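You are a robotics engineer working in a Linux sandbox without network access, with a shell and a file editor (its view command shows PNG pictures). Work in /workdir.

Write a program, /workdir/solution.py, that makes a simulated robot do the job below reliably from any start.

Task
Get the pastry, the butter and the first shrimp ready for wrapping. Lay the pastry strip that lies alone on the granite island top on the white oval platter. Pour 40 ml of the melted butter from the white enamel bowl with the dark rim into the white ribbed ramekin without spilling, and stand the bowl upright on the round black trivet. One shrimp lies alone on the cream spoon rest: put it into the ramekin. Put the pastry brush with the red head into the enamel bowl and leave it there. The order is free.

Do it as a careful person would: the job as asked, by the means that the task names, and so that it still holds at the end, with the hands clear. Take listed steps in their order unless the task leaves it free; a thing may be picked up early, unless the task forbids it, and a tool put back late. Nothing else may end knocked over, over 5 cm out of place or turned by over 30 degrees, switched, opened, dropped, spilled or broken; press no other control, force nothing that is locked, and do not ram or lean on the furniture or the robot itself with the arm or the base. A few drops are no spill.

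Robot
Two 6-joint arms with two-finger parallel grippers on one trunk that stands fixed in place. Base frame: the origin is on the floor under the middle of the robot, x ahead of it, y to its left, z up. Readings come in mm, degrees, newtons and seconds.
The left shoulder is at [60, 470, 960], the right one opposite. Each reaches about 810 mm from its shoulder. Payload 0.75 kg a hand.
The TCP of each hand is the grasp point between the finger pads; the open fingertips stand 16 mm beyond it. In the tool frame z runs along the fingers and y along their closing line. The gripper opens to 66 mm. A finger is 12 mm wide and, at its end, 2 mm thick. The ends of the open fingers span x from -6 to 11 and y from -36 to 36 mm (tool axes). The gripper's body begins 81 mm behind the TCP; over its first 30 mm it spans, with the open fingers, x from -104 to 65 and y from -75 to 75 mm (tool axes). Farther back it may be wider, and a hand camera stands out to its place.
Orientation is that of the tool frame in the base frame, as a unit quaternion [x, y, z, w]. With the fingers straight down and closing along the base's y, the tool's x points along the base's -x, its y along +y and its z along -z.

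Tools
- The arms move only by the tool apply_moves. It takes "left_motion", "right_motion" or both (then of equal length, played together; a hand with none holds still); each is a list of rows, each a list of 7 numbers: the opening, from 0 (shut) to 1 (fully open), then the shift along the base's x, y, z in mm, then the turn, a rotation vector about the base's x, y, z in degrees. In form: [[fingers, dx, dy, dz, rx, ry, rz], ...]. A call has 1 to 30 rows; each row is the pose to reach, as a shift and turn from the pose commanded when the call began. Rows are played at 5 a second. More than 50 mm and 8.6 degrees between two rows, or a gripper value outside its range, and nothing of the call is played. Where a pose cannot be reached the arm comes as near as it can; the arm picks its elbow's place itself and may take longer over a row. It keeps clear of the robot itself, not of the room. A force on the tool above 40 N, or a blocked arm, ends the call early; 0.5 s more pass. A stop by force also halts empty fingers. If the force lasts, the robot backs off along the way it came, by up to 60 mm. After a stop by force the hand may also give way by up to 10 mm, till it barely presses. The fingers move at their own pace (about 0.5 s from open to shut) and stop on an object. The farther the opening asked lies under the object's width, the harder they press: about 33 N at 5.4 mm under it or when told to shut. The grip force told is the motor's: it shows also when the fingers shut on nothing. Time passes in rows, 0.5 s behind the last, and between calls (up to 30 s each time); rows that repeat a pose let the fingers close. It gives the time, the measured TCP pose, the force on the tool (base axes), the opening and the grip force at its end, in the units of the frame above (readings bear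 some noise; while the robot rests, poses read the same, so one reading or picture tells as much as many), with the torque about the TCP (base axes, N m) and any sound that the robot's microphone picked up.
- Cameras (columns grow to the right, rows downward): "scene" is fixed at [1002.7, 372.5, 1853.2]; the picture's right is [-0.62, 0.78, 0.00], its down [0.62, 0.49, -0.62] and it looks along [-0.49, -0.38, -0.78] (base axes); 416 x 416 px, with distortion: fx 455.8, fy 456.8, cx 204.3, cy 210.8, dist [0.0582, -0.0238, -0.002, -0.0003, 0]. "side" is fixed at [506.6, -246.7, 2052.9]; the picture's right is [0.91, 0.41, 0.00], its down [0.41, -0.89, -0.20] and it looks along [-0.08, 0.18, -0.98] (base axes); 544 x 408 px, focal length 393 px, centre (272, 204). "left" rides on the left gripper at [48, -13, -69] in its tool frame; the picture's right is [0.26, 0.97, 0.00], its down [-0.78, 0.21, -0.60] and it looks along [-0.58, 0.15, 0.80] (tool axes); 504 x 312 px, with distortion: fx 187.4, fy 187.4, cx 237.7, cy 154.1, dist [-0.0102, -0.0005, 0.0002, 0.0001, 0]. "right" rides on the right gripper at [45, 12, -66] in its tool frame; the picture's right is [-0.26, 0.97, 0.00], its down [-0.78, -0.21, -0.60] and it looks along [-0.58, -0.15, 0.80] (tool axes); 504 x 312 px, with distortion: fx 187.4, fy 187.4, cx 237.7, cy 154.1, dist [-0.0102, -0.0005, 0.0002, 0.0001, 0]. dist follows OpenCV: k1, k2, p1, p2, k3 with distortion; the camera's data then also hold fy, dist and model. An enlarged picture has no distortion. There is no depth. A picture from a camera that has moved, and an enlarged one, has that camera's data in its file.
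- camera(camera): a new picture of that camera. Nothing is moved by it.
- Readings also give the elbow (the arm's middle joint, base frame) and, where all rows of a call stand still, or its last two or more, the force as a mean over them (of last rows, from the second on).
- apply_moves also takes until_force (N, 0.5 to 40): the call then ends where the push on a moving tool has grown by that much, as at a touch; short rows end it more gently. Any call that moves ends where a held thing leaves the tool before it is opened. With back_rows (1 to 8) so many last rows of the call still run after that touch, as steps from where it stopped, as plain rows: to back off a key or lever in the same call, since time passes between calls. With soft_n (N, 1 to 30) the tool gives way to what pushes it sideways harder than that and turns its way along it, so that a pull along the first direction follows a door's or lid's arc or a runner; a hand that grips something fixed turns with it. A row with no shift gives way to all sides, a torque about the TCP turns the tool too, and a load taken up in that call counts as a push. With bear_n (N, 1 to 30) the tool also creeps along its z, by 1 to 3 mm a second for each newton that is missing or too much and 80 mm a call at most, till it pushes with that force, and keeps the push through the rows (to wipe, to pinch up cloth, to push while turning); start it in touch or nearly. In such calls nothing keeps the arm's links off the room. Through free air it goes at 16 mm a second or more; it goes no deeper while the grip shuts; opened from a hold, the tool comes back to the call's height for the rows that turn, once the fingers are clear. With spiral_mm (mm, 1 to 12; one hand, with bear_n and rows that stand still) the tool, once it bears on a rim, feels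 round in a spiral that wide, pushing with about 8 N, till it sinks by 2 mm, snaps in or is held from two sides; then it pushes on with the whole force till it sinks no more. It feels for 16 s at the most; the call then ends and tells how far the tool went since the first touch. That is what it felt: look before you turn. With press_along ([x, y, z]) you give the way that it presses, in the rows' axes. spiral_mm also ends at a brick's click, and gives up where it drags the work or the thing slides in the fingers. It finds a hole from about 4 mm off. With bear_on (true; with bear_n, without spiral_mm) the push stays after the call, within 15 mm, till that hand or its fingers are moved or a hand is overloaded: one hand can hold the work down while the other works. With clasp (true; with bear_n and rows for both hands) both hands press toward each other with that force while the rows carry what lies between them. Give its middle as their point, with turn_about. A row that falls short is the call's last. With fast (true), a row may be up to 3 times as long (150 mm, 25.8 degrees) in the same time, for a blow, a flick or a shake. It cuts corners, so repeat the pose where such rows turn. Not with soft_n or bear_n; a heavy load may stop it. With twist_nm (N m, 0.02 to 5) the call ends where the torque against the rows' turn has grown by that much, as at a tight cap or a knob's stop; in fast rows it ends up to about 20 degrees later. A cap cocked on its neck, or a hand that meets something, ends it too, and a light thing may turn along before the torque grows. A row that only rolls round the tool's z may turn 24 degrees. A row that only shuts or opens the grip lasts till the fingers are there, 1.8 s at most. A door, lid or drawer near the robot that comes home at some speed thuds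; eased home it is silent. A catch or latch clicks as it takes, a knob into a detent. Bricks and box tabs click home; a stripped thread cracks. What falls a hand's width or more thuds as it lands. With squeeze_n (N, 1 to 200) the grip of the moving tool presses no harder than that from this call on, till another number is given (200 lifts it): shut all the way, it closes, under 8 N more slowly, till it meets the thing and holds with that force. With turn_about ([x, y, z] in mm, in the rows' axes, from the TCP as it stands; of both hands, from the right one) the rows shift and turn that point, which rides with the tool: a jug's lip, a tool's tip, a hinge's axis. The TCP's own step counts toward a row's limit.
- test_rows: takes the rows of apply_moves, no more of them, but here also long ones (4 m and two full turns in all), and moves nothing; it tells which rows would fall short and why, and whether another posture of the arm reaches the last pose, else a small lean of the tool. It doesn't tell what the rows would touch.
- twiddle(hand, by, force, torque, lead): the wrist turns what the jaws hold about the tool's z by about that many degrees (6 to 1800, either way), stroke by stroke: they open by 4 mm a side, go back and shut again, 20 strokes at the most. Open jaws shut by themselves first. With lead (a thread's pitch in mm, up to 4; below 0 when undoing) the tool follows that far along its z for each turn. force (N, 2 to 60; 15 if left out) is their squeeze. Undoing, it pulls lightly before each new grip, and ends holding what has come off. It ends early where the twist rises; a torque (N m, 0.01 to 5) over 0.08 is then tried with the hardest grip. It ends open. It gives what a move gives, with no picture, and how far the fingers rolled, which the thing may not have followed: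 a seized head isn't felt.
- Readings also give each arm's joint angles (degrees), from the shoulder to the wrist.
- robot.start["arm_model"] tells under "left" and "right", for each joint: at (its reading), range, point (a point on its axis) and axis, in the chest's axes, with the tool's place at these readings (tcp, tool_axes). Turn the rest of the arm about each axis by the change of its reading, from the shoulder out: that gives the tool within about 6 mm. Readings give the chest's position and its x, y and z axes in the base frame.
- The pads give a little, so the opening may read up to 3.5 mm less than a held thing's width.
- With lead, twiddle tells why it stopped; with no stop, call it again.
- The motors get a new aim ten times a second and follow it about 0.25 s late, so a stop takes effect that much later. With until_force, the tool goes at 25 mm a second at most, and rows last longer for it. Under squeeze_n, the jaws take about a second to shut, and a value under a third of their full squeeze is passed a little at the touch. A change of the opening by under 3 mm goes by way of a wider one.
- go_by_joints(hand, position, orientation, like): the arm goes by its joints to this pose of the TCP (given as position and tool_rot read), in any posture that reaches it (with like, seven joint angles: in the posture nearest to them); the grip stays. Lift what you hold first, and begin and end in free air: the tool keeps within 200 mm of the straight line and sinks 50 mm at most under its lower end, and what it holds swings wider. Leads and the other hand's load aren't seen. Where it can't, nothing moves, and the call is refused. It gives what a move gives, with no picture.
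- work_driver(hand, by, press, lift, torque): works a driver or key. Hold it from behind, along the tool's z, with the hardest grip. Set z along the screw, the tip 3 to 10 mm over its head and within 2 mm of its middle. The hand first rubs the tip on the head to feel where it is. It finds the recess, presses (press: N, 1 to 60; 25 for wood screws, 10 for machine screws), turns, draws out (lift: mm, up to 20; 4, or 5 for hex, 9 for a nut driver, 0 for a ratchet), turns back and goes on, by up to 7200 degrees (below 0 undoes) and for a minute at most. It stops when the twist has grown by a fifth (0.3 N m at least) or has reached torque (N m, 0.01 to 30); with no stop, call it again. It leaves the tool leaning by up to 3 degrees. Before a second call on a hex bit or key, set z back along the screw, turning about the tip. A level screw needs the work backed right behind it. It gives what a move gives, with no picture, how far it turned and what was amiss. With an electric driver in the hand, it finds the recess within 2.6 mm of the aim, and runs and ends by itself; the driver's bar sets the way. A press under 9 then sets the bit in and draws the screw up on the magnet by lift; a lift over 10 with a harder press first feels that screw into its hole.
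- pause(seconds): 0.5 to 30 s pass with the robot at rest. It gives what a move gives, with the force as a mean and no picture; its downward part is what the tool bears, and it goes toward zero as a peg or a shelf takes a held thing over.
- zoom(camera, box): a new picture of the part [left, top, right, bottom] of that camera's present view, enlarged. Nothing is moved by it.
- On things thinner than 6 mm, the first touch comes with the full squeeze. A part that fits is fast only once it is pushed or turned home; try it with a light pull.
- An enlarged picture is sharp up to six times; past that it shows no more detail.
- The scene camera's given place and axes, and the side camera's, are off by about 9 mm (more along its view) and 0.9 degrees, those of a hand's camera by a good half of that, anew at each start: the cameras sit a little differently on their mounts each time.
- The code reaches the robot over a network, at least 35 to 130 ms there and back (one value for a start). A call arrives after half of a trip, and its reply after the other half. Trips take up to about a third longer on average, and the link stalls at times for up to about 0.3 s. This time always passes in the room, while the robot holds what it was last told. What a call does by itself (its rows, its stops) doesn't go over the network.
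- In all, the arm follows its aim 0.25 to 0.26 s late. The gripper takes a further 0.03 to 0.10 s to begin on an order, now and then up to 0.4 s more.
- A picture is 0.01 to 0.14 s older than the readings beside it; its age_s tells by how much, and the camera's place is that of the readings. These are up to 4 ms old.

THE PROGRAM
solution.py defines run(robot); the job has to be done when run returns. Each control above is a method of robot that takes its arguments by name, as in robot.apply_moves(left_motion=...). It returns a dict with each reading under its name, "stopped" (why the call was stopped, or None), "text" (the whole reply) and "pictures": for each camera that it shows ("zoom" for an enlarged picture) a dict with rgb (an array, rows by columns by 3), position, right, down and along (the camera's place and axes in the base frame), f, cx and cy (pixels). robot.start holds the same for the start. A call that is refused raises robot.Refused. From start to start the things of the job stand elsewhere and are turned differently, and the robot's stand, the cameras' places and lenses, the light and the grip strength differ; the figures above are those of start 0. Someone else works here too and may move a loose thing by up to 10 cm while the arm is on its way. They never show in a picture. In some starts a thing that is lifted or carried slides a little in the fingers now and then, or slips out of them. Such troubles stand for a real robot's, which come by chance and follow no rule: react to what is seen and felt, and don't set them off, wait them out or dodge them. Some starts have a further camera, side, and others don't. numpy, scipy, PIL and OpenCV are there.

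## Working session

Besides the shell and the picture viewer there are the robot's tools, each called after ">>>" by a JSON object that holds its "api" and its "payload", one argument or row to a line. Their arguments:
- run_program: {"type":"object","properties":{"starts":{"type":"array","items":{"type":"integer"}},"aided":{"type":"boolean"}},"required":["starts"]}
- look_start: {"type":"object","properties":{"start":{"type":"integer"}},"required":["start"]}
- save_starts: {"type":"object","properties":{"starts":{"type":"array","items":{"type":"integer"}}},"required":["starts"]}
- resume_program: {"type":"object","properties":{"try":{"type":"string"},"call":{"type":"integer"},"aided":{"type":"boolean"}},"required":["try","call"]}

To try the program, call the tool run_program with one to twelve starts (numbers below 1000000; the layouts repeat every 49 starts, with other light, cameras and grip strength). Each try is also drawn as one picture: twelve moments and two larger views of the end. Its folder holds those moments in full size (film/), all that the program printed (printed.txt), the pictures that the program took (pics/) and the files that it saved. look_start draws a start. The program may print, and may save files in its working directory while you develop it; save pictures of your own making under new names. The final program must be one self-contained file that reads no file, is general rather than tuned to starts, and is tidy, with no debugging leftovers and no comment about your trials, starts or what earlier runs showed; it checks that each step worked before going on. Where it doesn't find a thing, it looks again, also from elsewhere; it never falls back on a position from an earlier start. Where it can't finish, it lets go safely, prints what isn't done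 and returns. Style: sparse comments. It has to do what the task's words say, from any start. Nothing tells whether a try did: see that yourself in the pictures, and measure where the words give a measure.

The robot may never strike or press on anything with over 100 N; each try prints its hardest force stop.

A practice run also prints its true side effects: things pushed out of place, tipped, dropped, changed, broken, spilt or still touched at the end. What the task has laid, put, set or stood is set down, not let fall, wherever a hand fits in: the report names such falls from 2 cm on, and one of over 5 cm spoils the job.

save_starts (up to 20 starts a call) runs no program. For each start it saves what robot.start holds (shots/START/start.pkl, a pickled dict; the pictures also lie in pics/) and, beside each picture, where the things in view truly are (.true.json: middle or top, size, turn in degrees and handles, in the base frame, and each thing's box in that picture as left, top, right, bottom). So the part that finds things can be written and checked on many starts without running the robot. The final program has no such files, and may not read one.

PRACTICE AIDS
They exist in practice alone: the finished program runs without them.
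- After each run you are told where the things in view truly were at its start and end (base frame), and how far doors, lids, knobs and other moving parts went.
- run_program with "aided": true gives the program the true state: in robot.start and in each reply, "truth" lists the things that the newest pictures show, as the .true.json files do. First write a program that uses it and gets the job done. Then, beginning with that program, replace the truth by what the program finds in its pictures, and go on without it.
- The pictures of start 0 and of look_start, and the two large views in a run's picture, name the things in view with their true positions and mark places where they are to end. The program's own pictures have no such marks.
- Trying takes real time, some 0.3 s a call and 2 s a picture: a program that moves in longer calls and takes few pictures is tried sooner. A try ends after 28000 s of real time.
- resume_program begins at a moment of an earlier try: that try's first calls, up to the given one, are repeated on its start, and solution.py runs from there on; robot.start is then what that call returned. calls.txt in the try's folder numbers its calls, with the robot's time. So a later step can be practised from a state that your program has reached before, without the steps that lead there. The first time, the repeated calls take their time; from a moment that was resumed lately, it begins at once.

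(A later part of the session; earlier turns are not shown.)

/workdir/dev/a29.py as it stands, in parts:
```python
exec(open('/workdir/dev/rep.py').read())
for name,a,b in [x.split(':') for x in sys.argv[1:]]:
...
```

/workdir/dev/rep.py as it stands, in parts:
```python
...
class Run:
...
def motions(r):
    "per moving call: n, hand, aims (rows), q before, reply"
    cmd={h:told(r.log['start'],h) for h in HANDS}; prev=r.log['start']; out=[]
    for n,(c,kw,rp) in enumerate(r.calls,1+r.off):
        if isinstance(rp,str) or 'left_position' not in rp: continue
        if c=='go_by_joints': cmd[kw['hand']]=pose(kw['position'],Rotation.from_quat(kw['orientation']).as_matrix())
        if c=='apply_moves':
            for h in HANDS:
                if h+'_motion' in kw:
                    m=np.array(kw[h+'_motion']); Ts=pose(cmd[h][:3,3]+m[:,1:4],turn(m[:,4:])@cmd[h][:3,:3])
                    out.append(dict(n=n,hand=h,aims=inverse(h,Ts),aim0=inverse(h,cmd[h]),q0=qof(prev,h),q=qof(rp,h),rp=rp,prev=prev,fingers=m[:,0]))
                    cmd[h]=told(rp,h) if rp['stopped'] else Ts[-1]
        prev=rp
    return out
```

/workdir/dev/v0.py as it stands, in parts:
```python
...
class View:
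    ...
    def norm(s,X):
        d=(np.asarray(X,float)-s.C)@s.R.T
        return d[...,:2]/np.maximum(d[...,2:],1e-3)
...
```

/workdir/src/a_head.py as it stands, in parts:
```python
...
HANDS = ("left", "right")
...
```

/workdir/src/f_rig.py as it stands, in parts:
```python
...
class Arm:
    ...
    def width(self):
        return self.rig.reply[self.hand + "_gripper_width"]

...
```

View /workdir/runs/017_start11/film.png

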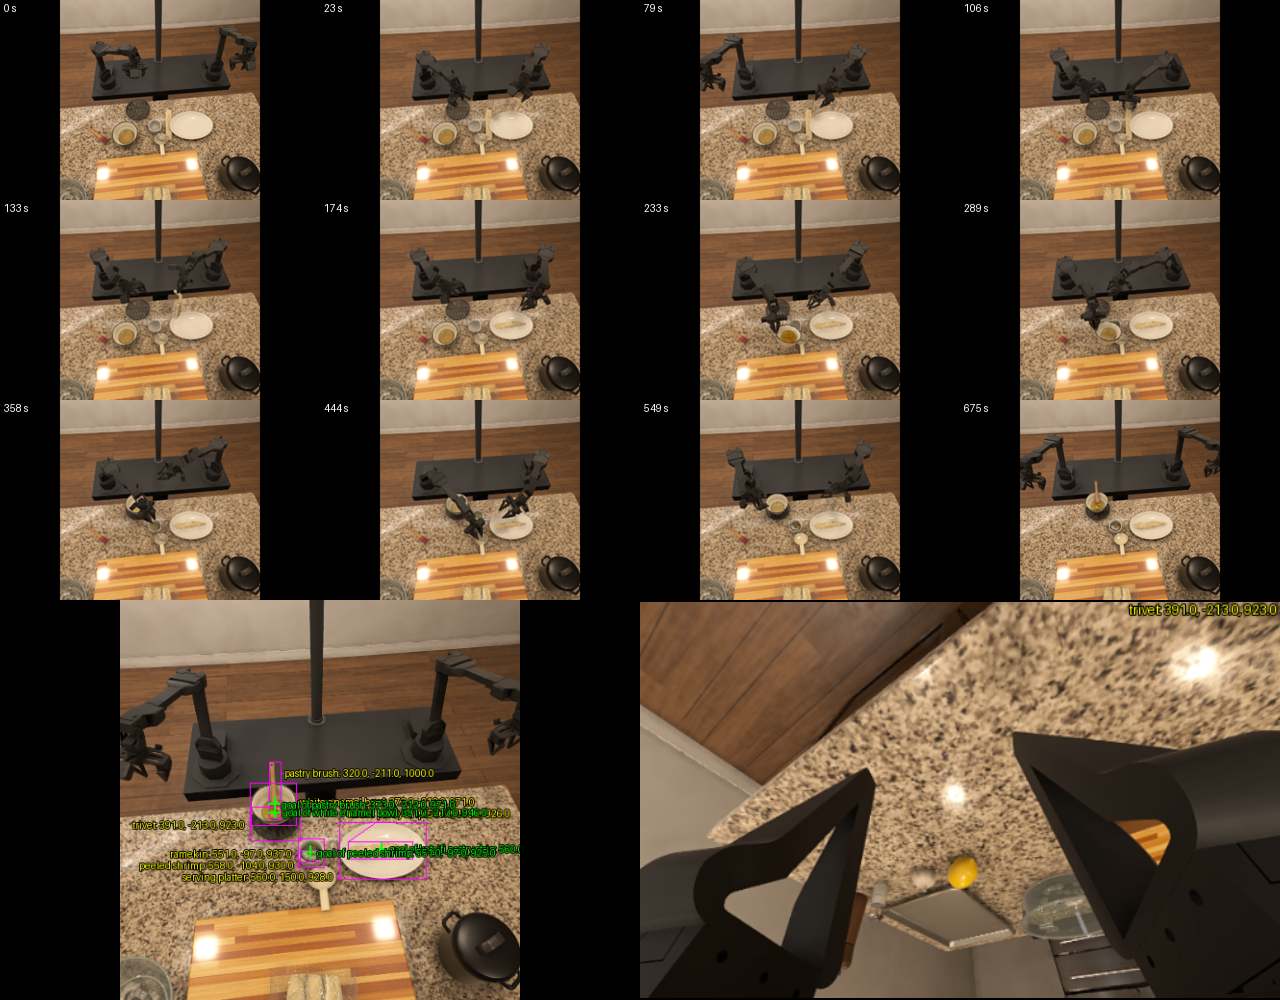

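```bash
cd /workdir/dev && cat > a30.py <<'EOF'
# true moves of things that are not in a hand
exec(open('/workdir/dev/rep.py').read())
for name in sys.argv[1:]:
    r=Run(name); last={}; out=[]
    for n,(c,kw,rp) in enumerate(r.calls,1):
        if isinstance(rp,str): continue
        for t in rp.get('truth',[]):
            p=np.array(t['centre'],float); k=t['name']
            if k in last and np.linalg.norm(p-last[k][1])>3.5 and 'left_position' in rp:
                d={h:np.linalg.norm(np.array(rp[h+'_position'])-p) for h in HANDS}; h=min(d,key=d.get)
                holding=any(d[x]<135 and rp[x+'_gripper_width']<22 for x in HANDS)
                if not holding and 'kataifi' not in k: out.append(f"  {last[k][0]}-{n} t{rp['t']:.0f} {c[:5]} {k[:14]} {last[k][1]} d{p-last[k][1]} {h[0]} {d[h]:.0f} w{rp[h+'_gripper_width']:.0f}")
                last[k]=(n,p)
            elif k not in last or 'left_position' in rp: last[k]=(n,p if k not in last else last[k][1])
    print(name); print('\n'.join(out).replace('.',''))
EOF
python3 a30.py $(cd ../runs; ls -d 017_*)
```

```text
017_start0
  22-22 t13 apply peeled shrimp [684  33 932] d[ 303 -492   -5] r 444 w66
  22-22 t13 apply peeled shrimp [ 987 -459  927] d[-19 -35   6] r 445 w66
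  22-25 t17 apply peeled shrimp [ 968 -494  933] d[-284  527   -1] l 422 w66
  25-25 t17 apply peeled shrimp [684  33 932] d[ 264 -558   -5] r 425 w66
  25-25 t17 apply peeled shrimp [ 948 -525  927] d[20 31  6] r 434 w66
  25-25 t17 apply peeled shrimp [ 968 -494  933] d[19 35 -6] r 449 w66
  25-28 t22 apply peeled shrimp [ 987 -459  927] d[-303  492    5] l 445 w66
  162-162 t195 apply peeled shrimp [684  33 932] d[ 284 -527    1] r 426 w44
  162-163 t199 apply peeled shrimp [ 968 -494  933] d[-284  527   -1] r 352 w44
  163-163 t199 apply peeled shrimp [684  33 932] d[ 284 -527    1] r 413 w44
  163-168 t201 apply peeled shrimp [ 968 -494  933] d[-284  527   -1] r 327 w44
  168-168 t201 apply peeled shrimp [684  33 932] d[ 284 -527    1] r 390 w44
  168-169 t202 apply peeled shrimp [ 968 -494  933] d[-284  527   -1] r 327 w44
  169-169 t202 apply peeled shrimp [684  33 932] d[ 284 -527    1] r 390 w44
  169-170 t204 apply peeled shrimp [ 968 -494  933] d[-284  527   -1] r 327 w44
  170-170 t204 apply peeled shrimp [684  33 932] d[ 284 -527    1] r 390 w44
  170-171 t204 apply peeled shrimp [ 968 -494  933] d[-284  527   -1] r 327 w44
  171-171 t204 apply peeled shrimp [684  33 932] d[ 284 -527    1] r 390 w44
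  171-176 t206 apply peeled shrimp [ 968 -494  933] d[-284  527   -1] r 327 w44
  176-176 t206 apply peeled shrimp [684  33 932] d[ 284 -527    1] r 389 w44
  176-177 t207 apply peeled shrimp [ 968 -494  933] d[-284  527   -1] r 326 w44
  177-177 t207 apply peeled shrimp [684  33 932] d[ 284 -527    1] r 388 w44
  177-178 t208 apply peeled shrimp [ 968 -494  933] d[-284  527   -1] r 325 w44
  178-178 t208 apply peeled shrimp [684  33 932] d[ 284 -527    1] r 387 w44
  178-179 t209 apply peeled shrimp [ 968 -494  933] d[-284  527   -1] r 324 w44
  179-179 t209 apply peeled shrimp [684  33 932] d[ 284 -527    1] r 386 w44
  179-180 t210 apply peeled shrimp [ 968 -494  933] d[-284  527   -1] r 325 w44
  180-180 t210 apply peeled shrimp [684  33 932] d[ 284 -527    1] r 385 w44
  180-181 t211 apply peeled shrimp [ 968 -494  933] d[-284  527   -1] r 325 w44
  181-181 t211 apply peeled shrimp [684  33 932] d[ 284 -527    1] r 385 w44
  181-182 t212 apply peeled shrimp [ 968 -494  933] d[-284  527   -1] r 324 w44
  182-182 t212 apply peeled shrimp [684  33 932] d[ 284 -527    1] r 384 w44
  182-183 t213 apply peeled shrimp [ 968 -494  933] d[-284  527   -1] r 324 w44
  183-183 t213 apply peeled shrimp [684  33 932] d[ 284 -527    1] r 384 w44
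  183-184 t214 apply peeled shrimp [ 968 -494  933] d[-284  527   -1] r 323 w6
  184-184 t214 apply peeled shrimp [684  33 932] d[ 284 -527    1] r 385 w6
  184-185 t218 apply peeled shrimp [ 968 -494  933] d[-284  527   -1] r 338 w6
  185-185 t218 apply peeled shrimp [684  33 932] d[ 284 -527    1] r 396 w6
  185-186 t222 apply peeled shrimp [ 968 -494  933] d[-284  527   -1] l 213 w66
  186-186 t222 apply peeled shrimp [684  33 932] d[ 284 -527    1] r 396 w6
  186-187 t223 apply peeled shrimp [ 968 -494  933] d[-284  527   -1] l 207 w66
  187-187 t223 apply peeled shrimp [684  33 932] d[ 284 -527    1] r 396 w6
  187-194 t230 apply peeled shrimp [ 968 -494  933] d[-284  527   -1] l 206 w66
  398-399 t441 apply peeled shrimp [601  -6 939] d[ 2  1 -6] l 37 w24
  399-400 t443 apply ramekin [600   0 937] d[-3  2  0] l 76 w24
  480-481 t530 apply pastry brush [ 448  -22 1007] d[ 0  1 -5] r 62 w34
017_start1
  12-12 t8 apply peeled shrimp [584  33 932] d[ 264 -557   -5] r 428 w66
  12-12 t8 apply peeled shrimp [ 848 -524  927] d[20 30  6] r 436 w66
  12-12 t8 apply peeled shrimp [ 868 -494  933] d[19 35 -6] r 449 w66
  12-15 t11 apply peeled shrimp [ 887 -459  927] d[-303  492    5] l 322 w66
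  15-15 t11 apply peeled shrimp [584  33 932] d[ 284 -527    1] r 428 w66
  15-15 t11 apply peeled shrimp [ 868 -494  933] d[-20 -30  -6] r 429 w66
  15-15 t11 apply peeled shrimp [ 848 -524  927] d[39 65  0] r 432 w66
  15-18 t13 apply peeled shrimp [ 887 -459  927] d[-303  492    5] l 282 w66
  18-18 t13 apply peeled shrimp [584  33 932] d[ 303 -492   -5] r 372 w66
  18-18 t13 apply peeled shrimp [ 887 -459  927] d[-19 -35   6] r 378 w66
  18-21 t17 apply peeled shrimp [ 868 -494  933] d[-284  527   -1] l 406 w66
  21-21 t17 apply peeled shrimp [584  33 932] d[ 264 -557   -5] r 338 w66
  21-21 t17 apply peeled shrimp [ 848 -524  927] d[20 30  6] r 344 w66
  21-21 t17 apply peeled shrimp [ 868 -494  933] d[19 35 -6] r 357 w66
  21-21 t17 apply peeled shrimp [ 887 -459  927] d[  26 -103    0] r 407 w66
  21-24 t21 apply peeled shrimp [ 913 -562  927] d[-329  595    5] l 386 w66
  593-594 t756 apply peeled shrimp [507  -1 941] d[ 1 -1 -8] l 35 w24
017_start10
  20-20 t13 apply peeled shrimp [634 -17 932] d[ 303 -492   -5] r 433 w66
  20-20 t13 apply peeled shrimp [ 937 -509  927] d[-19 -35   6] r 440 w66
  20-23 t17 apply peeled shrimp [ 918 -544  933] d[-284  527   -1] r 425 w66
  23-23 t17 apply peeled shrimp [634 -17 932] d[ 264 -558   -5] r 398 w66
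  23-23 t17 apply peeled shrimp [ 898 -575  927] d[20 31  6] r 401 w66
  23-23 t17 apply peeled shrimp [ 918 -544  933] d[19 35 -6] r 410 w66
  23-26 t22 apply peeled shrimp [ 937 -509  927] d[-303  492    5] r 425 w66
  422-423 t534 apply peeled shrimp [ 567 -142  940] d[ -2  -1 -10] r 20 w24
  491-491 t617 apply peeled shrimp [562 -43 930] d[ 356 -501    3] r 392 w66
  491-491 t617 apply peeled shrimp [ 918 -544  933] d[-20 -31  -6] r 393 w66
  491-491 t617 apply peeled shrimp [ 898 -575  927] d[39 66  0] r 396 w66
  491-492 t618 apply peeled shrimp [ 937 -509  927] d[-375  466    3] r 356 w66
  492-492 t618 apply peeled shrimp [562 -43 930] d[ 356 -501    3] r 387 w66
  492-492 t618 apply peeled shrimp [ 918 -544  933] d[-20 -31  -6] r 388 w66
  492-492 t618 apply peeled shrimp [ 898 -575  927] d[39 66  0] r 391 w66
  492-496 t623 apply peeled shrimp [ 937 -509  927] d[-375  466    3] r 354 w44
  496-496 t623 apply peeled shrimp [562 -43 930] d[ 356 -501    3] r 387 w44
  496-496 t623 apply peeled shrimp [ 918 -544  933] d[-20 -31  -6] r 389 w44
  496-496 t623 apply peeled shrimp [ 898 -575  927] d[39 66  0] r 391 w44
  496-497 t630 apply peeled shrimp [ 937 -509  927] d[-375  466    3] l 288 w66
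  497-497 t630 apply peeled shrimp [562 -43 930] d[ 356 -501    3] r 387 w44
  497-497 t630 apply peeled shrimp [ 918 -544  933] d[-20 -31  -6] r 389 w44
  497-497 t630 apply peeled shrimp [ 898 -575  927] d[39 66  0] r 391 w44
  497-498 t632 apply peeled shrimp [ 937 -509  927] d[-375  466    3] l 176 w66
  498-498 t632 apply peeled shrimp [562 -43 930] d[ 356 -501    3] r 387 w44
  498-498 t632 apply peeled shrimp [ 918 -544  933] d[-20 -31  -6] r 388 w44
  498-498 t632 apply peeled shrimp [ 898 -575  927] d[39 66  0] r 391 w44
  498-499 t634 apply peeled shrimp [ 937 -509  927] d[-375  466    3] l 170 w66
  499-499 t634 apply peeled shrimp [562 -43 930] d[ 356 -501    3] r 387 w44
  499-499 t634 apply peeled shrimp [ 918 -544  933] d[-20 -31  -6] r 388 w44
  499-499 t634 apply peeled shrimp [ 898 -575  927] d[39 66  0] r 391 w44
  499-500 t639 apply peeled shrimp [ 937 -509  927] d[-375  466    3] l 168 w66
  500-500 t639 apply peeled shrimp [562 -43 930] d[ 336 -532   -3] r 315 w44
  500-500 t639 apply peeled shrimp [ 898 -575  927] d[20 31  6] r 315 w44
  500-500 t639 apply peeled shrimp [ 918 -544  933] d[19 35 -6] r 324 w44
  500-500 t639 apply peeled shrimp [ 937 -509  927] d[  26 -103    0] r 383 w44
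  500-500 t639 apply peeled shrimp [ 963 -612  927] d[39 70  0] r 390 w44
  500-505 t642 apply peeled shrimp [1002 -542  927] d[-440  499    3] l 167 w66
  505-505 t642 apply peeled shrimp [562 -43 930] d[ 336 -532   -3] r 278 w44
  505-505 t642 apply peeled shrimp [ 898 -575  927] d[20 31  6] r 280 w44
  505-505 t642 apply peeled shrimp [ 918 -544  933] d[19 35 -6] r 287 w44
  505-505 t642 apply peeled shrimp [ 937 -509  927] d[  26 -103    0] r 352 w44
  505-505 t642 apply peeled shrimp [ 963 -612  927] d[39 70  0] r 358 w44
  505-506 t644 apply peeled shrimp [1002 -542  927] d[-440  499    3] l 166 w66
  506-506 t644 apply peeled shrimp [562 -43 930] d[ 336 -532   -3] r 277 w44
  506-506 t644 apply peeled shrimp [ 898 -575  927] d[20 31  6] r 279 w44
  506-506 t644 apply peeled shrimp [ 918 -544  933] d[19 35 -6] r 285 w44
  506-506 t644 apply peeled shrimp [ 937 -509  927] d[  26 -103    0] r 351 w44
  506-506 t644 apply peeled shrimp [ 963 -612  927] d[39 70  0] r 356 w44
  506-507 t646 apply peeled shrimp [1002 -542  927] d[-440  499    3] l 166 w66
  507-507 t646 apply peeled shrimp [562 -43 930] d[ 336 -532   -3] r 281 w44
  507-507 t646 apply peeled shrimp [ 898 -575  927] d[20 31  6] r 282 w44
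  507-507 t646 apply peeled shrimp [ 918 -544  933] d[19 35 -6] r 288 w44
  507-507 t646 apply peeled shrimp [ 937 -509  927] d[  26 -103    0] r 354 w44
  507-507 t646 apply peeled shrimp [ 963 -612  927] d[39 70  0] r 359 w44
  507-508 t648 apply peeled shrimp [1002 -542  927] d[-440  499    3] l 165 w66
  508-508 t648 apply peeled shrimp [562 -43 930] d[ 336 -532   -3] r 278 w44
  508-508 t648 apply peeled shrimp [ 898 -575  927] d[20 31  6] r 279 w44
  508-508 t648 apply peeled shrimp [ 918 -544  933] d[19 35 -6] r 285 w44
  508-508 t648 apply peeled shrimp [ 937 -509  927] d[  26 -103    0] r 352 w44
  508-508 t648 apply peeled shrimp [ 963 -612  927] d[39 70  0] r 356 w44
  508-513 t649 apply peeled shrimp [1002 -542  927] d[-440  499    3] l 165 w66
  513-513 t649 apply peeled shrimp [562 -43 930] d[ 336 -532   -3] r 275 w44
  513-513 t649 apply peeled shrimp [ 898 -575  927] d[20 31  6] r 276 w44
  513-513 t649 apply peeled shrimp [ 918 -544  933] d[19 35 -6] r 282 w44
  513-513 t649 apply peeled shrimp [ 937 -509  927] d[  26 -103    0] r 349 w44
  513-513 t649 apply peeled shrimp [ 963 -612  927] d[39 70  0] r 353 w44
  513-514 t650 apply peeled shrimp [1002 -542  927] d[-440  499    3] l 165 w66
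  514-514 t650 apply peeled shrimp [562 -43 930] d[ 336 -532   -3] r 274 w44
  514-514 t650 apply peeled shrimp [ 898 -575  927] d[20 31  6] r 275 w44
  514-514 t650 apply peeled shrimp [ 918 -544  933] d[19 35 -6] r 281 w44
  514-514 t650 apply peeled shrimp [ 937 -509  927] d[  26 -103    0] r 348 w44
  514-514 t650 apply peeled shrimp [ 963 -612  927] d[39 70  0] r 352 w44
  514-515 t651 apply peeled shrimp [1002 -542  927] d[-440  499    3] l 165 w66
  515-515 t651 apply peeled shrimp [562 -43 930] d[ 336 -532   -3] r 274 w44
  515-515 t651 apply peeled shrimp [ 898 -575  927] d[20 31  6] r 275 w44
  515-515 t651 apply peeled shrimp [ 918 -544  933] d[19 35 -6] r 280 w44
  515-515 t651 apply peeled shrimp [ 937 -509  927] d[  26 -103    0] r 348 w44
  515-515 t651 apply peeled shrimp [ 963 -612  927] d[39 70  0] r 352 w44
  515-516 t652 apply peeled shrimp [1002 -542  927] d[-440  499    3] l 164 w66
  516-516 t652 apply peeled shrimp [562 -43 930] d[ 336 -532   -3] r 273 w44
  516-516 t652 apply peeled shrimp [ 898 -575  927] d[20 31  6] r 275 w44
  516-516 t652 apply peeled shrimp [ 918 -544  933] d[19 35 -6] r 280 w44
  516-516 t652 apply peeled shrimp [ 937 -509  927] d[  26 -103    0] r 348 w44
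  516-516 t652 apply peeled shrimp [ 963 -612  927] d[39 70  0] r 352 w44
  516-517 t653 apply peeled shrimp [1002 -542  927] d[-440  499    3] l 164 w66
  517-517 t653 apply peeled shrimp [562 -43 930] d[ 336 -532   -3] r 273 w44
  517-517 t653 apply peeled shrimp [ 898 -575  927] d[20 31  6] r 274 w44
  517-517 t653 apply peeled shrimp [ 918 -544  933] d[19 35 -6] r 279 w44
  517-517 t653 apply peeled shrimp [ 937 -509  927] d[  26 -103    0] r 347 w44
  517-517 t653 apply peeled shrimp [ 963 -612  927] d[39 70  0] r 351 w44
  517-518 t654 apply peeled shrimp [1002 -542  927] d[-440  499    3] l 164 w66
  518-518 t654 apply peeled shrimp [562 -43 930] d[ 336 -532   -3] r 272 w44
  518-518 t654 apply peeled shrimp [ 898 -575  927] d[20 31  6] r 274 w44
  518-518 t654 apply peeled shrimp [ 918 -544  933] d[19 35 -6] r 279 w44
  518-518 t654 apply peeled shrimp [ 937 -509  927] d[  26 -103    0] r 347 w44
  518-518 t654 apply peeled shrimp [ 963 -612  927] d[39 70  0] r 351 w44
  518-519 t655 apply peeled shrimp [1002 -542  927] d[-440  499    3] l 164 w66
  519-519 t655 apply peeled shrimp [562 -43 930] d[ 336 -532   -3] r 273 w44
  519-519 t655 apply peeled shrimp [ 898 -575  927] d[20 31  6] r 274 w44
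  519-519 t655 apply peeled shrimp [ 918 -544  933] d[19 35 -6] r 279 w44
  519-519 t655 apply peeled shrimp [ 937 -509  927] d[  26 -103    0] r 347 w44
  519-519 t655 apply peeled shrimp [ 963 -612  927] d[39 70  0] r 351 w44
  519-520 t656 apply peeled shrimp [1002 -542  927] d[-440  499    3] l 164 w66
  520-520 t656 apply peeled shrimp [562 -43 930] d[ 336 -532   -3] r 273 w44
  520-520 t656 apply peeled shrimp [ 898 -575  927] d[20 31  6] r 274 w44
  520-520 t656 apply peeled shrimp [ 918 -544  933] d[19 35 -6] r 279 w44
  520-520 t656 apply peeled shrimp [ 937 -509  927] d[  26 -103    0] r 347 w44
  520-520 t656 apply peeled shrimp [ 963 -612  927] d[39 70  0] r 351 w44
  520-521 t657 apply peeled shrimp [1002 -542  927] d[-440  499    3] l 164 w66
  521-521 t657 apply peeled shrimp [562 -43 930] d[ 336 -532   -3] r 273 w44
  521-521 t657 apply peeled shrimp [ 898 -575  927] d[20 31  6] r 274 w44
  521-521 t657 apply peeled shrimp [ 918 -544  933] d[19 35 -6] r 279 w44
  521-521 t657 apply peeled shrimp [ 937 -509  927] d[  26 -103    0] r 347 w44
  521-521 t657 apply peeled shrimp [ 963 -612  927] d[39 70  0] r 351 w44
  521-522 t658 apply peeled shrimp [1002 -542  927] d[-440  499    3] l 164 w66
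  522-522 t658 apply peeled shrimp [562 -43 930] d[ 336 -532   -3] r 273 w44
  522-522 t658 apply peeled shrimp [ 898 -575  927] d[20 31  6] r 274 w44
  522-522 t658 apply peeled shrimp [ 918 -544  933] d[19 35 -6] r 279 w44
  522-522 t658 apply peeled shrimp [ 937 -509  927] d[  26 -103    0] r 347 w44
  522-522 t658 apply peeled shrimp [ 963 -612  927] d[39 70  0] r 351 w44
  522-523 t659 apply peeled shrimp [1002 -542  927] d[-440  499    3] l 163 w66
  523-523 t659 apply peeled shrimp [562 -43 930] d[ 336 -532   -3] r 273 w44
  523-523 t659 apply peeled shrimp [ 898 -575  927] d[20 31  6] r 274 w44
  523-523 t659 apply peeled shrimp [ 918 -544  933] d[19 35 -6] r 279 w44
  523-523 t659 apply peeled shrimp [ 937 -509  927] d[  26 -103    0] r 347 w44
  523-523 t659 apply peeled shrimp [ 963 -612  927] d[39 70  0] r 351 w44
  523-524 t660 apply peeled shrimp [1002 -542  927] d[-440  499    3] l 163 w66
  524-524 t660 apply peeled shrimp [562 -43 930] d[ 336 -532   -3] r 273 w44
  524-524 t660 apply peeled shrimp [ 898 -575  927] d[20 31  6] r 274 w44
  524-524 t660 apply peeled shrimp [ 918 -544  933] d[19 35 -6] r 279 w44
  524-524 t660 apply peeled shrimp [ 937 -509  927] d[  26 -103    0] r 347 w44
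  524-524 t660 apply peeled shrimp [ 963 -612  927] d[39 70  0] r 351 w44
  524-525 t661 apply peeled shrimp [1002 -542  927] d[-440  499    3] l 163 w66
< truncated lines 201-804 >
...08 t626 apply peeled shrimp [564 -43 930] d[ 354 -501    3] r 352 w44
  508-508 t626 apply peeled shrimp [ 918 -544  933] d[19 35 -6] r 355 w44
  508-509 t627 apply peeled shrimp [ 937 -509  927] d[-373  466    3] l 206 w66
  509-509 t627 apply peeled shrimp [564 -43 930] d[ 354 -501    3] r 351 w44
  509-509 t627 apply peeled shrimp [ 918 -544  933] d[19 35 -6] r 354 w44
  509-510 t628 apply peeled shrimp [ 937 -509  927] d[-373  466    3] l 205 w66
  510-510 t628 apply peeled shrimp [564 -43 930] d[ 354 -501    3] r 351 w44
  510-510 t628 apply peeled shrimp [ 918 -544  933] d[19 35 -6] r 354 w44
  510-511 t629 apply peeled shrimp [ 937 -509  927] d[-373  466    3] l 205 w66
  511-511 t629 apply peeled shrimp [564 -43 930] d[ 354 -501    3] r 350 w44
  511-511 t629 apply peeled shrimp [ 918 -544  933] d[19 35 -6] r 353 w44
  511-512 t630 apply peeled shrimp [ 937 -509  927] d[-373  466    3] l 205 w66
  512-512 t630 apply peeled shrimp [564 -43 930] d[ 354 -501    3] r 351 w44
  512-512 t630 apply peeled shrimp [ 918 -544  933] d[19 35 -6] r 353 w44
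  512-513 t631 apply peeled shrimp [ 937 -509  927] d[-373  466    3] l 205 w66
  513-513 t631 apply peeled shrimp [564 -43 930] d[ 354 -501    3] r 350 w44
  513-513 t631 apply peeled shrimp [ 918 -544  933] d[19 35 -6] r 353 w44
  513-514 t632 apply peeled shrimp [ 937 -509  927] d[-373  466    3] l 205 w66
  514-514 t632 apply peeled shrimp [564 -43 930] d[ 354 -501    3] r 351 w44
  514-514 t632 apply peeled shrimp [ 918 -544  933] d[19 35 -6] r 353 w44
  514-515 t633 apply peeled shrimp [ 937 -509  927] d[-373  466    3] l 205 w66
  515-515 t633 apply peeled shrimp [564 -43 930] d[ 354 -501    3] r 351 w44
  515-515 t633 apply peeled shrimp [ 918 -544  933] d[19 35 -6] r 353 w44
  515-516 t634 apply peeled shrimp [ 937 -509  927] d[-373  466    3] l 205 w66
  516-516 t634 apply peeled shrimp [564 -43 930] d[ 354 -501    3] r 350 w44
  516-516 t634 apply peeled shrimp [ 918 -544  933] d[19 35 -6] r 353 w44
  516-517 t635 apply peeled shrimp [ 937 -509  927] d[-373  466    3] l 205 w66
  517-517 t635 apply peeled shrimp [564 -43 930] d[ 354 -501    3] r 350 w44
  517-517 t635 apply peeled shrimp [ 918 -544  933] d[19 35 -6] r 353 w44
  517-518 t636 apply peeled shrimp [ 937 -509  927] d[-373  466    3] l 205 w66
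  518-518 t636 apply peeled shrimp [564 -43 930] d[ 354 -501    3] r 350 w44
  518-518 t636 apply peeled shrimp [ 918 -544  933] d[19 35 -6] r 353 w44
  518-519 t637 apply peeled shrimp [ 937 -509  927] d[-373  466    3] l 205 w66
  519-519 t637 apply peeled shrimp [564 -43 930] d[ 354 -501    3] r 350 w44
  519-519 t637 apply peeled shrimp [ 918 -544  933] d[19 35 -6] r 353 w44
  519-520 t637 apply peeled shrimp [ 937 -509  927] d[-373  466    3] l 205 w66
  520-520 t637 apply peeled shrimp [564 -43 930] d[ 354 -501    3] r 350 w44
  520-520 t637 apply peeled shrimp [ 918 -544  933] d[19 35 -6] r 353 w44
  520-521 t639 apply peeled shrimp [ 937 -509  927] d[-373  466    3] l 205 w66
  521-521 t639 apply peeled shrimp [564 -43 930] d[ 354 -501    3] r 351 w16
  521-521 t639 apply peeled shrimp [ 918 -544  933] d[19 35 -6] r 353 w16
  521-522 t641 apply peeled shrimp [ 937 -509  927] d[-373  466    3] l 204 w66
  522-522 t641 apply peeled shrimp [564 -43 930] d[ 354 -501    3] r 356 w16
  522-522 t641 apply peeled shrimp [ 918 -544  933] d[19 35 -6] r 360 w16
  522-527 t645 apply peeled shrimp [ 937 -509  927] d[-373  466    3] r 346 w16
  527-527 t645 apply peeled shrimp [564 -43 930] d[ 354 -501    3] r 357 w16
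  527-527 t645 apply peeled shrimp [ 918 -544  933] d[19 35 -6] r 361 w16
  527-528 t646 apply peeled shrimp [ 937 -509  927] d[-373  466    3] r 346 w16
  528-528 t646 apply peeled shrimp [564 -43 930] d[ 354 -501    3] r 357 w16
  528-528 t646 apply peeled shrimp [ 918 -544  933] d[19 35 -6] r 361 w16
  528-529 t653 apply peeled shrimp [ 937 -509  927] d[-373  466    3] r 217 w16
  550-551 t674 apply white enamel b [ 387 -101  974] d[ 0 -3 -3] r 120 w34
  550-551 t674 apply pastry brush [ 382  -41 1001] d[  0 -11  -2] r 61 w34
017_start38
  22-22 t14 apply peeled shrimp [634 -17 932] d[ 303 -492   -5] r 433 w66
  22-25 t17 apply peeled shrimp [ 937 -509  927] d[-303  492    5] r 425 w66
  25-25 t17 apply peeled shrimp [634 -17 932] d[ 264 -557   -5] r 396 w66
  25-25 t17 apply peeled shrimp [ 898 -574  927] d[20 30  6] r 400 w66
  25-25 t17 apply peeled shrimp [ 918 -544  933] d[19 35 -6] r 410 w66
  25-28 t22 apply peeled shrimp [ 937 -509  927] d[-303  492    5] r 425 w66
  440-441 t544 apply peeled shrimp [ 557 -141  942] d[  1  -2 -12] r 27 w24
  503-503 t622 apply peeled shrimp [556 -40 930] d[ 381 -469   -3] r 387 w66
  503-504 t623 apply peeled shrimp [ 937 -509  927] d[-380  469    3] r 374 w66
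  504-504 t623 apply peeled shrimp [557 -40 930] d[ 380 -469   -3] r 377 w66
  504-508 t628 apply peeled shrimp [ 937 -509  927] d[-380  469    3] r 375 w44
  508-508 t628 apply peeled shrimp [557 -40 930] d[ 380 -469   -3] r 377 w44
  508-509 t634 apply peeled shrimp [ 937 -509  927] d[-380  469    3] l 366 w66
  509-509 t634 apply peeled shrimp [557 -40 930] d[ 380 -469   -3] r 376 w44
  509-510 t637 apply peeled shrimp [ 937 -509  927] d[-380  469    3] l 184 w66
  510-510 t637 apply peeled shrimp [557 -40 930] d[ 380 -469   -3] r 376 w44
  510-511 t639 apply peeled shrimp [ 937 -509  927] d[-380  469    3] l 177 w66
  511-511 t639 apply peeled shrimp [557 -40 930] d[ 380 -469   -3] r 376 w44
  511-512 t644 apply peeled shrimp [ 937 -509  927] d[-380  469    3] l 177 w66
  512-512 t644 apply peeled shrimp [557 -40 930] d[ 380 -469   -3] r 309 w44
  512-517 t647 apply peeled shrimp [ 937 -509  927] d[-380  469    3] l 177 w66
  512-517 t647 apply pastry brush [ 668 -404  920] d[-12  63   0] r 117 w44
  517-517 t647 apply peeled shrimp [557 -40 930] d[ 380 -469   -3] r 277 w44
  517-518 t649 apply peeled shrimp [ 937 -509  927] d[-380  469    3] l 177 w66
  517-518 t649 apply pastry brush [ 656 -341  920] d[-6 34  0] r 151 w44
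  518-518 t649 apply peeled shrimp [557 -40 930] d[ 380 -469   -3] r 278 w44
  518-523 t651 apply peeled shrimp [ 937 -509  927] d[-380  469    3] l 193 w66
  523-523 t651 apply peeled shrimp [557 -40 930] d[ 380 -469   -3] r 278 w44
  523-524 t654 apply peeled shrimp [ 937 -509  927] d[-380  469    3] l 195 w66
  524-524 t654 apply peeled shrimp [557 -40 930] d[ 380 -469   -3] r 316 w44
  524-525 t660 apply peeled shrimp [ 937 -509  927] d[-380  469    3] l 418 w66
  525-525 t660 apply peeled shrimp [557 -40 930] d[ 380 -469   -3] r 317 w44
  525-526 t663 apply peeled shrimp [ 937 -509  927] d[-380  469    3] r 447 w44
  526-526 t663 apply peeled shrimp [557 -40 930] d[ 380 -469   -3] r 318 w44
  526-527 t664 go_by peeled shrimp [ 937 -509  927] d[-380  469    3] r 447 w44
  527-527 t664 go_by peeled shrimp [557 -40 930] d[ 380 -469   -3] r 318 w44
  527-528 t669 apply peeled shrimp [ 937 -509  927] d[-380  469    3] r 613 w44
  547-547 t689 apply peeled shrimp [557 -40 930] d[ 380 -469   -3] r 399 w66
  547-548 t690 apply peeled shrimp [ 937 -509  927] d[-380  469    3] r 346 w66
  548-548 t690 apply peeled shrimp [557 -40 930] d[ 380 -469   -3] r 391 w66
  548-552 t696 apply peeled shrimp [ 937 -509  927] d[-380  469    3] r 348 w44
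  552-552 t696 apply peeled shrimp [557 -40 930] d[ 380 -469   -3] r 390 w44
  552-553 t701 apply peeled shrimp [ 937 -509  927] d[-380  469    3] l 206 w66
  553-553 t701 apply peeled shrimp [557 -40 930] d[ 380 -469   -3] r 389 w44
  553-554 t702 apply peeled shrimp [ 937 -509  927] d[-380  469    3] l 198 w66
  554-554 t702 apply peeled shrimp [557 -40 930] d[ 380 -469   -3] r 389 w44
  554-555 t709 apply peeled shrimp [ 937 -509  927] d[-380  469    3] l 198 w66
  555-555 t709 apply peeled shrimp [557 -40 930] d[ 380 -469   -3] r 374 w44
  555-556 t712 apply peeled shrimp [ 937 -509  927] d[-380  469    3] l 198 w66
  556-556 t712 apply peeled shrimp [557 -40 930] d[ 380 -469   -3] r 352 w44
  556-561 t715 apply peeled shrimp [ 937 -509  927] d[-380  469    3] l 198 w66
  561-561 t715 apply peeled shrimp [557 -40 930] d[ 380 -469   -3] r 321 w44
  561-562 t717 apply peeled shrimp [ 937 -509  927] d[-380  469    3] l 198 w66
  562-562 t717 apply peeled shrimp [557 -40 930] d[ 380 -469   -3] r 320 w44
  562-563 t718 apply peeled shrimp [ 937 -509  927] d[-380  469    3] l 198 w66
  563-563 t718 apply peeled shrimp [557 -40 930] d[ 380 -469   -3] r 322 w44
  563-564 t720 apply peeled shrimp [ 937 -509  927] d[-380  469    3] l 197 w66
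  564-564 t720 apply peeled shrimp [557 -40 930] d[ 380 -469   -3] r 322 w44
  564-569 t722 apply peeled shrimp [ 937 -509  927] d[-380  469    3] l 197 w66
  569-569 t722 apply peeled shrimp [557 -40 930] d[ 380 -469   -3] r 322 w44
  569-570 t723 apply peeled shrimp [ 937 -509  927] d[-380  469    3] l 197 w66
  570-570 t723 apply peeled shrimp [557 -40 930] d[ 380 -469   -3] r 321 w44
  570-571 t724 apply peeled shrimp [ 937 -509  927] d[-380  469    3] l 197 w66
  571-571 t724 apply peeled shrimp [557 -40 930] d[ 380 -469   -3] r 321 w44
  571-572 t725 apply peeled shrimp [ 937 -509  927] d[-380  469    3] l 197 w66
  572-572 t725 apply peeled shrimp [557 -40 930] d[ 380 -469   -3] r 321 w44
  572-573 t726 apply peeled shrimp [ 937 -509  927] d[-380  469    3] l 197 w66
  573-573 t726 apply peeled shrimp [557 -40 930] d[ 380 -469   -3] r 320 w44
  573-574 t727 apply peeled shrimp [ 937 -509  927] d[-380  469    3] l 197 w66
  574-574 t727 apply peeled shrimp [557 -40 930] d[ 380 -469   -3] r 321 w44
  574-575 t728 apply peeled shrimp [ 937 -509  927] d[-380  469    3] l 197 w66
  575-575 t728 apply peeled shrimp [557 -40 930] d[ 380 -469   -3] r 321 w43
  575-576 t728 apply peeled shrimp [ 937 -509  927] d[-380  469    3] l 197 w66
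  576-576 t728 apply peeled shrimp [557 -40 930] d[ 380 -469   -3] r 321 w43
  576-577 t730 apply peeled shrimp [ 937 -509  927] d[-380  469    3] l 196 w66
  577-577 t730 apply peeled shrimp [557 -40 930] d[ 380 -469   -3] r 320 w43
  577-578 t730 apply peeled shrimp [ 937 -509  927] d[-380  469    3] l 196 w66
  578-578 t730 apply peeled shrimp [557 -40 930] d[ 380 -469   -3] r 320 w43
  578-579 t732 apply peeled shrimp [ 937 -509  927] d[-380  469    3] l 196 w66
  579-579 t732 apply peeled shrimp [557 -40 930] d[ 380 -469   -3] r 320 w43
  579-580 t732 apply peeled shrimp [ 937 -509  927] d[-380  469    3] l 196 w66
  580-580 t732 apply peeled shrimp [557 -40 930] d[ 380 -469   -3] r 320 w43
  580-581 t734 apply peeled shrimp [ 937 -509  927] d[-380  469    3] l 196 w66
  581-581 t734 apply peeled shrimp [557 -40 930] d[ 380 -469   -3] r 320 w43
  581-582 t734 apply peeled shrimp [ 937 -509  927] d[-380  469    3] l 196 w66
  582-582 t734 apply peeled shrimp [557 -40 930] d[ 380 -469   -3] r 320 w43
  582-583 t735 apply peeled shrimp [ 937 -509  927] d[-380  469    3] l 196 w66
  583-583 t735 apply peeled shrimp [557 -40 930] d[ 380 -469   -3] r 320 w43
  583-584 t737 apply peeled shrimp [ 937 -509  927] d[-380  469    3] l 196 w66
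  584-584 t737 apply peeled shrimp [557 -40 930] d[ 380 -469   -3] r 318 w16
  584-585 t739 apply peeled shrimp [ 937 -509  927] d[-380  469    3] l 195 w66
  585-585 t739 apply peeled shrimp [557 -40 930] d[ 380 -469   -3] r 324 w16
  585-590 t742 apply peeled shrimp [ 937 -509  927] d[-380  469    3] l 315 w66
  590-590 t742 apply peeled shrimp [557 -40 930] d[ 380 -469   -3] r 325 w16
  590-591 t743 apply peeled shrimp [ 937 -509  927] d[-380  469    3] l 322 w66
  591-591 t743 apply peeled shrimp [557 -40 930] d[ 380 -469   -3] r 325 w16
  591-592 t750 apply peeled shrimp [ 937 -509  927] d[-380  469    3] r 298 w16
017_start4
  20-20 t17 apply peeled shrimp [584 -67 932] d[ 303 -492   -5] r 383 w66
  20-23 t22 apply peeled shrimp [ 887 -559  927] d[-303  492    5] r 359 w66
  280-281 t352 apply white enamel b [ 335 -255  974] d[ 3  2 -3] r 77 w44
  410-411 t530 apply peeled shrimp [ 489 -112  940] d[  1   0 -10] r 22 w24
  444-444 t570 apply peeled shrimp [ 490 -112  930] d[ 397 -447   -3] r 441 w44
  444-445 t571 apply peeled shrimp [ 887 -559  927] d[-397  447    3] l 206 w66
  445-445 t571 apply peeled shrimp [ 490 -112  930] d[ 397 -447   -3] r 440 w44
  445-446 t572 apply peeled shrimp [ 887 -559  927] d[-397  447    3] l 206 w66
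  446-446 t572 apply peeled shrimp [ 490 -112  930] d[ 397 -447   -3] r 440 w44
  446-447 t573 apply peeled shrimp [ 887 -559  927] d[-397  447    3] l 206 w66
  447-447 t573 apply peeled shrimp [ 490 -112  930] d[ 397 -447   -3] r 443 w44
  447-452 t575 apply peeled shrimp [ 887 -559  927] d[-397  447    3] l 207 w66
  452-452 t575 apply peeled shrimp [ 490 -112  930] d[ 397 -447   -3] r 444 w44
  452-453 t576 apply peeled shrimp [ 887 -559  927] d[-397  447    3] l 208 w66
  453-453 t576 apply peeled shrimp [ 490 -112  930] d[ 397 -447   -3] r 443 w44
  453-454 t577 apply peeled shrimp [ 887 -559  927] d[-397  447    3] l 208 w66
  454-454 t577 apply peeled shrimp [ 490 -112  930] d[ 397 -447   -3] r 443 w44
  454-455 t578 apply peeled shrimp [ 887 -559  927] d[-397  447    3] l 209 w66
  455-455 t578 apply peeled shrimp [ 490 -112  930] d[ 397 -447   -3] r 443 w44
  455-456 t579 apply peeled shrimp [ 887 -559  927] d[-397  447    3] l 209 w66
  456-456 t579 apply peeled shrimp [ 490 -112  930] d[ 397 -447   -3] r 443 w44
  456-457 t580 apply peeled shrimp [ 887 -559  927] d[-397  447    3] l 209 w66
  457-457 t580 apply peeled shrimp [ 490 -112  930] d[ 397 -447   -3] r 443 w44
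  457-458 t581 apply peeled shrimp [ 887 -559  927] d[-397  447    3] l 209 w66
  458-458 t581 apply peeled shrimp [ 490 -112  930] d[ 397 -447   -3] r 443 w44
  458-459 t582 apply peeled shrimp [ 887 -559  927] d[-397  447    3] l 210 w66
  459-459 t582 apply peeled shrimp [ 490 -112  930] d[ 397 -447   -3] r 443 w44
  459-460 t583 apply peeled shrimp [ 887 -559  927] d[-397  447    3] l 210 w66
  460-460 t583 apply peeled shrimp [ 490 -112  930] d[ 397 -447   -3] r 443 w44
  460-461 t584 apply peeled shrimp [ 887 -559  927] d[-397  447    3] l 210 w66
  461-461 t584 apply peeled shrimp [ 490 -112  930] d[ 397 -447   -3] r 443 w44
  461-462 t586 apply peeled shrimp [ 887 -559  927] d[-397  447    3] l 210 w66
  462-462 t586 apply peeled shrimp [ 490 -112  930] d[ 397 -447   -3] r 443 w16
  462-463 t588 apply peeled shrimp [ 887 -559  927] d[-397  447    3] l 211 w66
  463-463 t588 apply peeled shrimp [ 490 -112  930] d[ 397 -447   -3] r 448 w16
  463-467 t591 apply peeled shrimp [ 887 -559  927] d[-397  447    3] r 345 w16
  467-467 t591 apply peeled shrimp [ 490 -112  930] d[ 397 -447   -3] r 448 w16
  467-468 t592 apply peeled shrimp [ 887 -559  927] d[-397  447    3] r 346 w16
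  468-468 t592 apply peeled shrimp [ 490 -112  930] d[ 397 -447   -3] r 449 w16
  468-469 t599 apply peeled shrimp [ 887 -559  927] d[-397  447    3] r 269 w16
  487-488 t616 apply pastry brush [ 339 -202 1009] d[ -1   0 -10] r 61 w34
```

```bash
cd /workdir/dev && sed -i "s/            p=np.array(t\['centre'\],float); k=t\['name'\]/            p=np.array(t['centre'],float); k=t['name']\n            if 'shrimp' in k and p[0]>770: continue/; s/>3.5 and/>(13 if 'shrimp' in k or 'brush' in k else 5) and/; s/join(out)/join(out[:8])/" a30.py && python3 a30.py $(cd ../runs; ls -d 017_*) | head -60; sed -n 18,40p ../runs/017_start1/dev.txt | cut -c1-170 | sed 's/\.0//g'
```

```text
017_start0
  398-399 t441 apply peeled shrimp [601  -6 946] d[  2   1 -13] l 37 w24
017_start1

017_start10
  422-423 t534 apply peeled shrimp [ 568 -142  949] d[ -3  -1 -19] r 20 w24
017_start11
  421-422 t479 apply peeled shrimp [482 -82 943] d[ -1   0 -13] r 24 w24
  522-523 t608 apply white enamel b [ 387 -213  974] d[-14   1  -3] r 173 w16
017_start12
  420-421 t497 apply peeled shrimp [ 561 -148  952] d[  1  -2 -22] r 31 w24
017_start15
  440-441 t517 apply peeled shrimp [476   8 946] d[ -1  -1 -16] r 32 w25
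  517-522 t616 apply pastry brush [ 580 -437  920] d[-58  -7   0] r 106 w44
017_start18
  291-292 t350 apply white enamel b [ 332 -148  976] d[ 1  2 -5] r 75 w44
  431-432 t528 apply peeled shrimp [488 -65 944] d[ -1  -1 -14] r 22 w24
  461-466 t572 apply pastry brush [ 371 -341  920] d[19 48  0] r 75 w44
  557-558 t688 apply pastry brush [ 334  -92 1016] d[  0   2 -15] r 56 w34
017_start20
  360-361 t433 apply ramekin [507  20 943] d[ 0 -3 -6] l 48 w30
  435-436 t532 apply peeled shrimp [508  15 945] d[ -2  -3 -14] l 28 w24
017_start24
  508-509 t621 apply peeled shrimp [457 -76 947] d[ -1   1 -17] r 24 w24
  587-588 t711 apply pastry brush [ 296 -105 1014] d[  0   0 -15] r 68 w34
017_start3
  279-280 t324 apply white enamel b [ 381 -106  971] d[6 3 0] r 84 w44
  417-418 t508 apply peeled shrimp [ 531 -163  949] d[  0   0 -15] r 23 w24
017_start38
  440-441 t544 apply peeled shrimp [ 557 -141  945] d[  1  -2 -15] r 27 w24
  512-517 t647 apply pastry brush [ 668 -404  920] d[-12  63   0] r 117 w44
  517-518 t649 apply pastry brush [ 656 -341  920] d[-6 34  0] r 151 w44
017_start4
  410-411 t530 apply peeled shrimp [ 491 -111  946] d[ -1  -1 -16] r 22 w24
  487-488 t616 apply pastry brush [ 336 -202 1020] d[  2   0 -21] r 61 w34
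[ 63  91.5]      point_camera(Plan(-1.3 right <[ 332.6  -62.4 1174.7] x157 z143/80> | None)) -> None  
[ 69  99.1]      stays(ramekin views:sc,ri,le,si) -> True (0.85, 10) shift 0 
[ 69  99.1]      stays(platter views:sc,ri,le,si) -> True (0.74, 0.81) shift 0 
[ 69  99.1]      stays(trivet views:sc,ri,le,si) -> True (0.64, 0.83) shift 0 
[ 69  99.1]      strip_stays(views:sc,ri,le,si) -> True  
[ 76 104.8]      stays(ramekin views:sc,ri,le,si) -> True (0.84, 10) shift 0 
[ 76 104.8]      stays(platter views:sc,ri,le,si) -> True (0.63, 0.71) shift 0 
[ 76 104.8]      stays(trivet views:sc,ri,le,si) -> True (0.53, 0.76) shift 0 
[ 76 104.8]      strip_stays(views:sc,ri,le,si) -> True  
[ 76 104.8]      approach(left <[396.3 112.2 935.4] x-13 z177/167>) -> None err [ 0.1 -0.5 -0.3] <[396.9 111.2 960.1] x-13 z178/-137> w48 q[-44.  28.  69.  -6.  84. 147
[ 88 117]      lower(left 923.45) -> 930.75 <[397.9 110.5 930.8] x-13 z176/158> w48 q[-44.  32.  69.  -6.  84. 147.] e[-0.  -1.4 -0.  -0.1 -0.1 -0.3] F[3.6, -2.3, 1.2
[ 89 118.6]      set_fingers(left 3 200) -> None <[398.  110.4 932.1] x-12 z176/160> w2.9 q[-44.  32.  69.  -6.  84. 147.] e[-0.  -1.2 -0.  -0.1 -0.1  0.2] F[1.6, -1.7, 1
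[ 89 118.6]    < take -> left  
[ 96 131.7]    stays(platter views:sc,ri,le,si) -> True (0.83, 10) shift 0 
[108 152.9]    lower(left 940.45) -> 943.65 <[516.2 166.7 943.7] x89 z177/-86> w2.9 q[-30.  40.  51.  -7.  88.  59.] e[ 0.  -1.8  0.2 -0.1 -0.2 -0.1] F[-15.6, 10.6, -6.8]
[109 154.3]    set_fingers(left 40) -> None <[516.4 166.9 943.9] x89 z177/-83> w40.1 q[-30.  40.  51.  -7.  88.  59.] e[ 0.  -1.8  0.3 -0.2 -0.2 -0.1] F[-1.1, 1.9, -2] 
[120 163.5]  point_camera(Plan(-0.2 left <[ 460.6  246.8 1106.5] x107 z164/27> | None)) -> None  
[124 163.5]  inspect_strip() -> pts2920@[440.1 315.8 924.9]  
[126 167.5]  point_camera(Plan(-0.1 left <[ 492.1  232.3 1073.4] x107 z164/27> | None)) -> None  
[130 167.5]  inspect(platter) -> <[516.5 246.3 914. ] x89 z0/0> (0.75, 10) TRUE [510, 250, 928] -90 0 
[130 167.5]  pastry_laid() -> False  3s
[130 167.5]  > lay_pastry()
[130 167.5]    > take(strip Plan(-3.4 left <[473.6 126.2 959.3] x-78 z174/-78> | <[471.3 198.  929.5] x92 z0/0>) 120)
```

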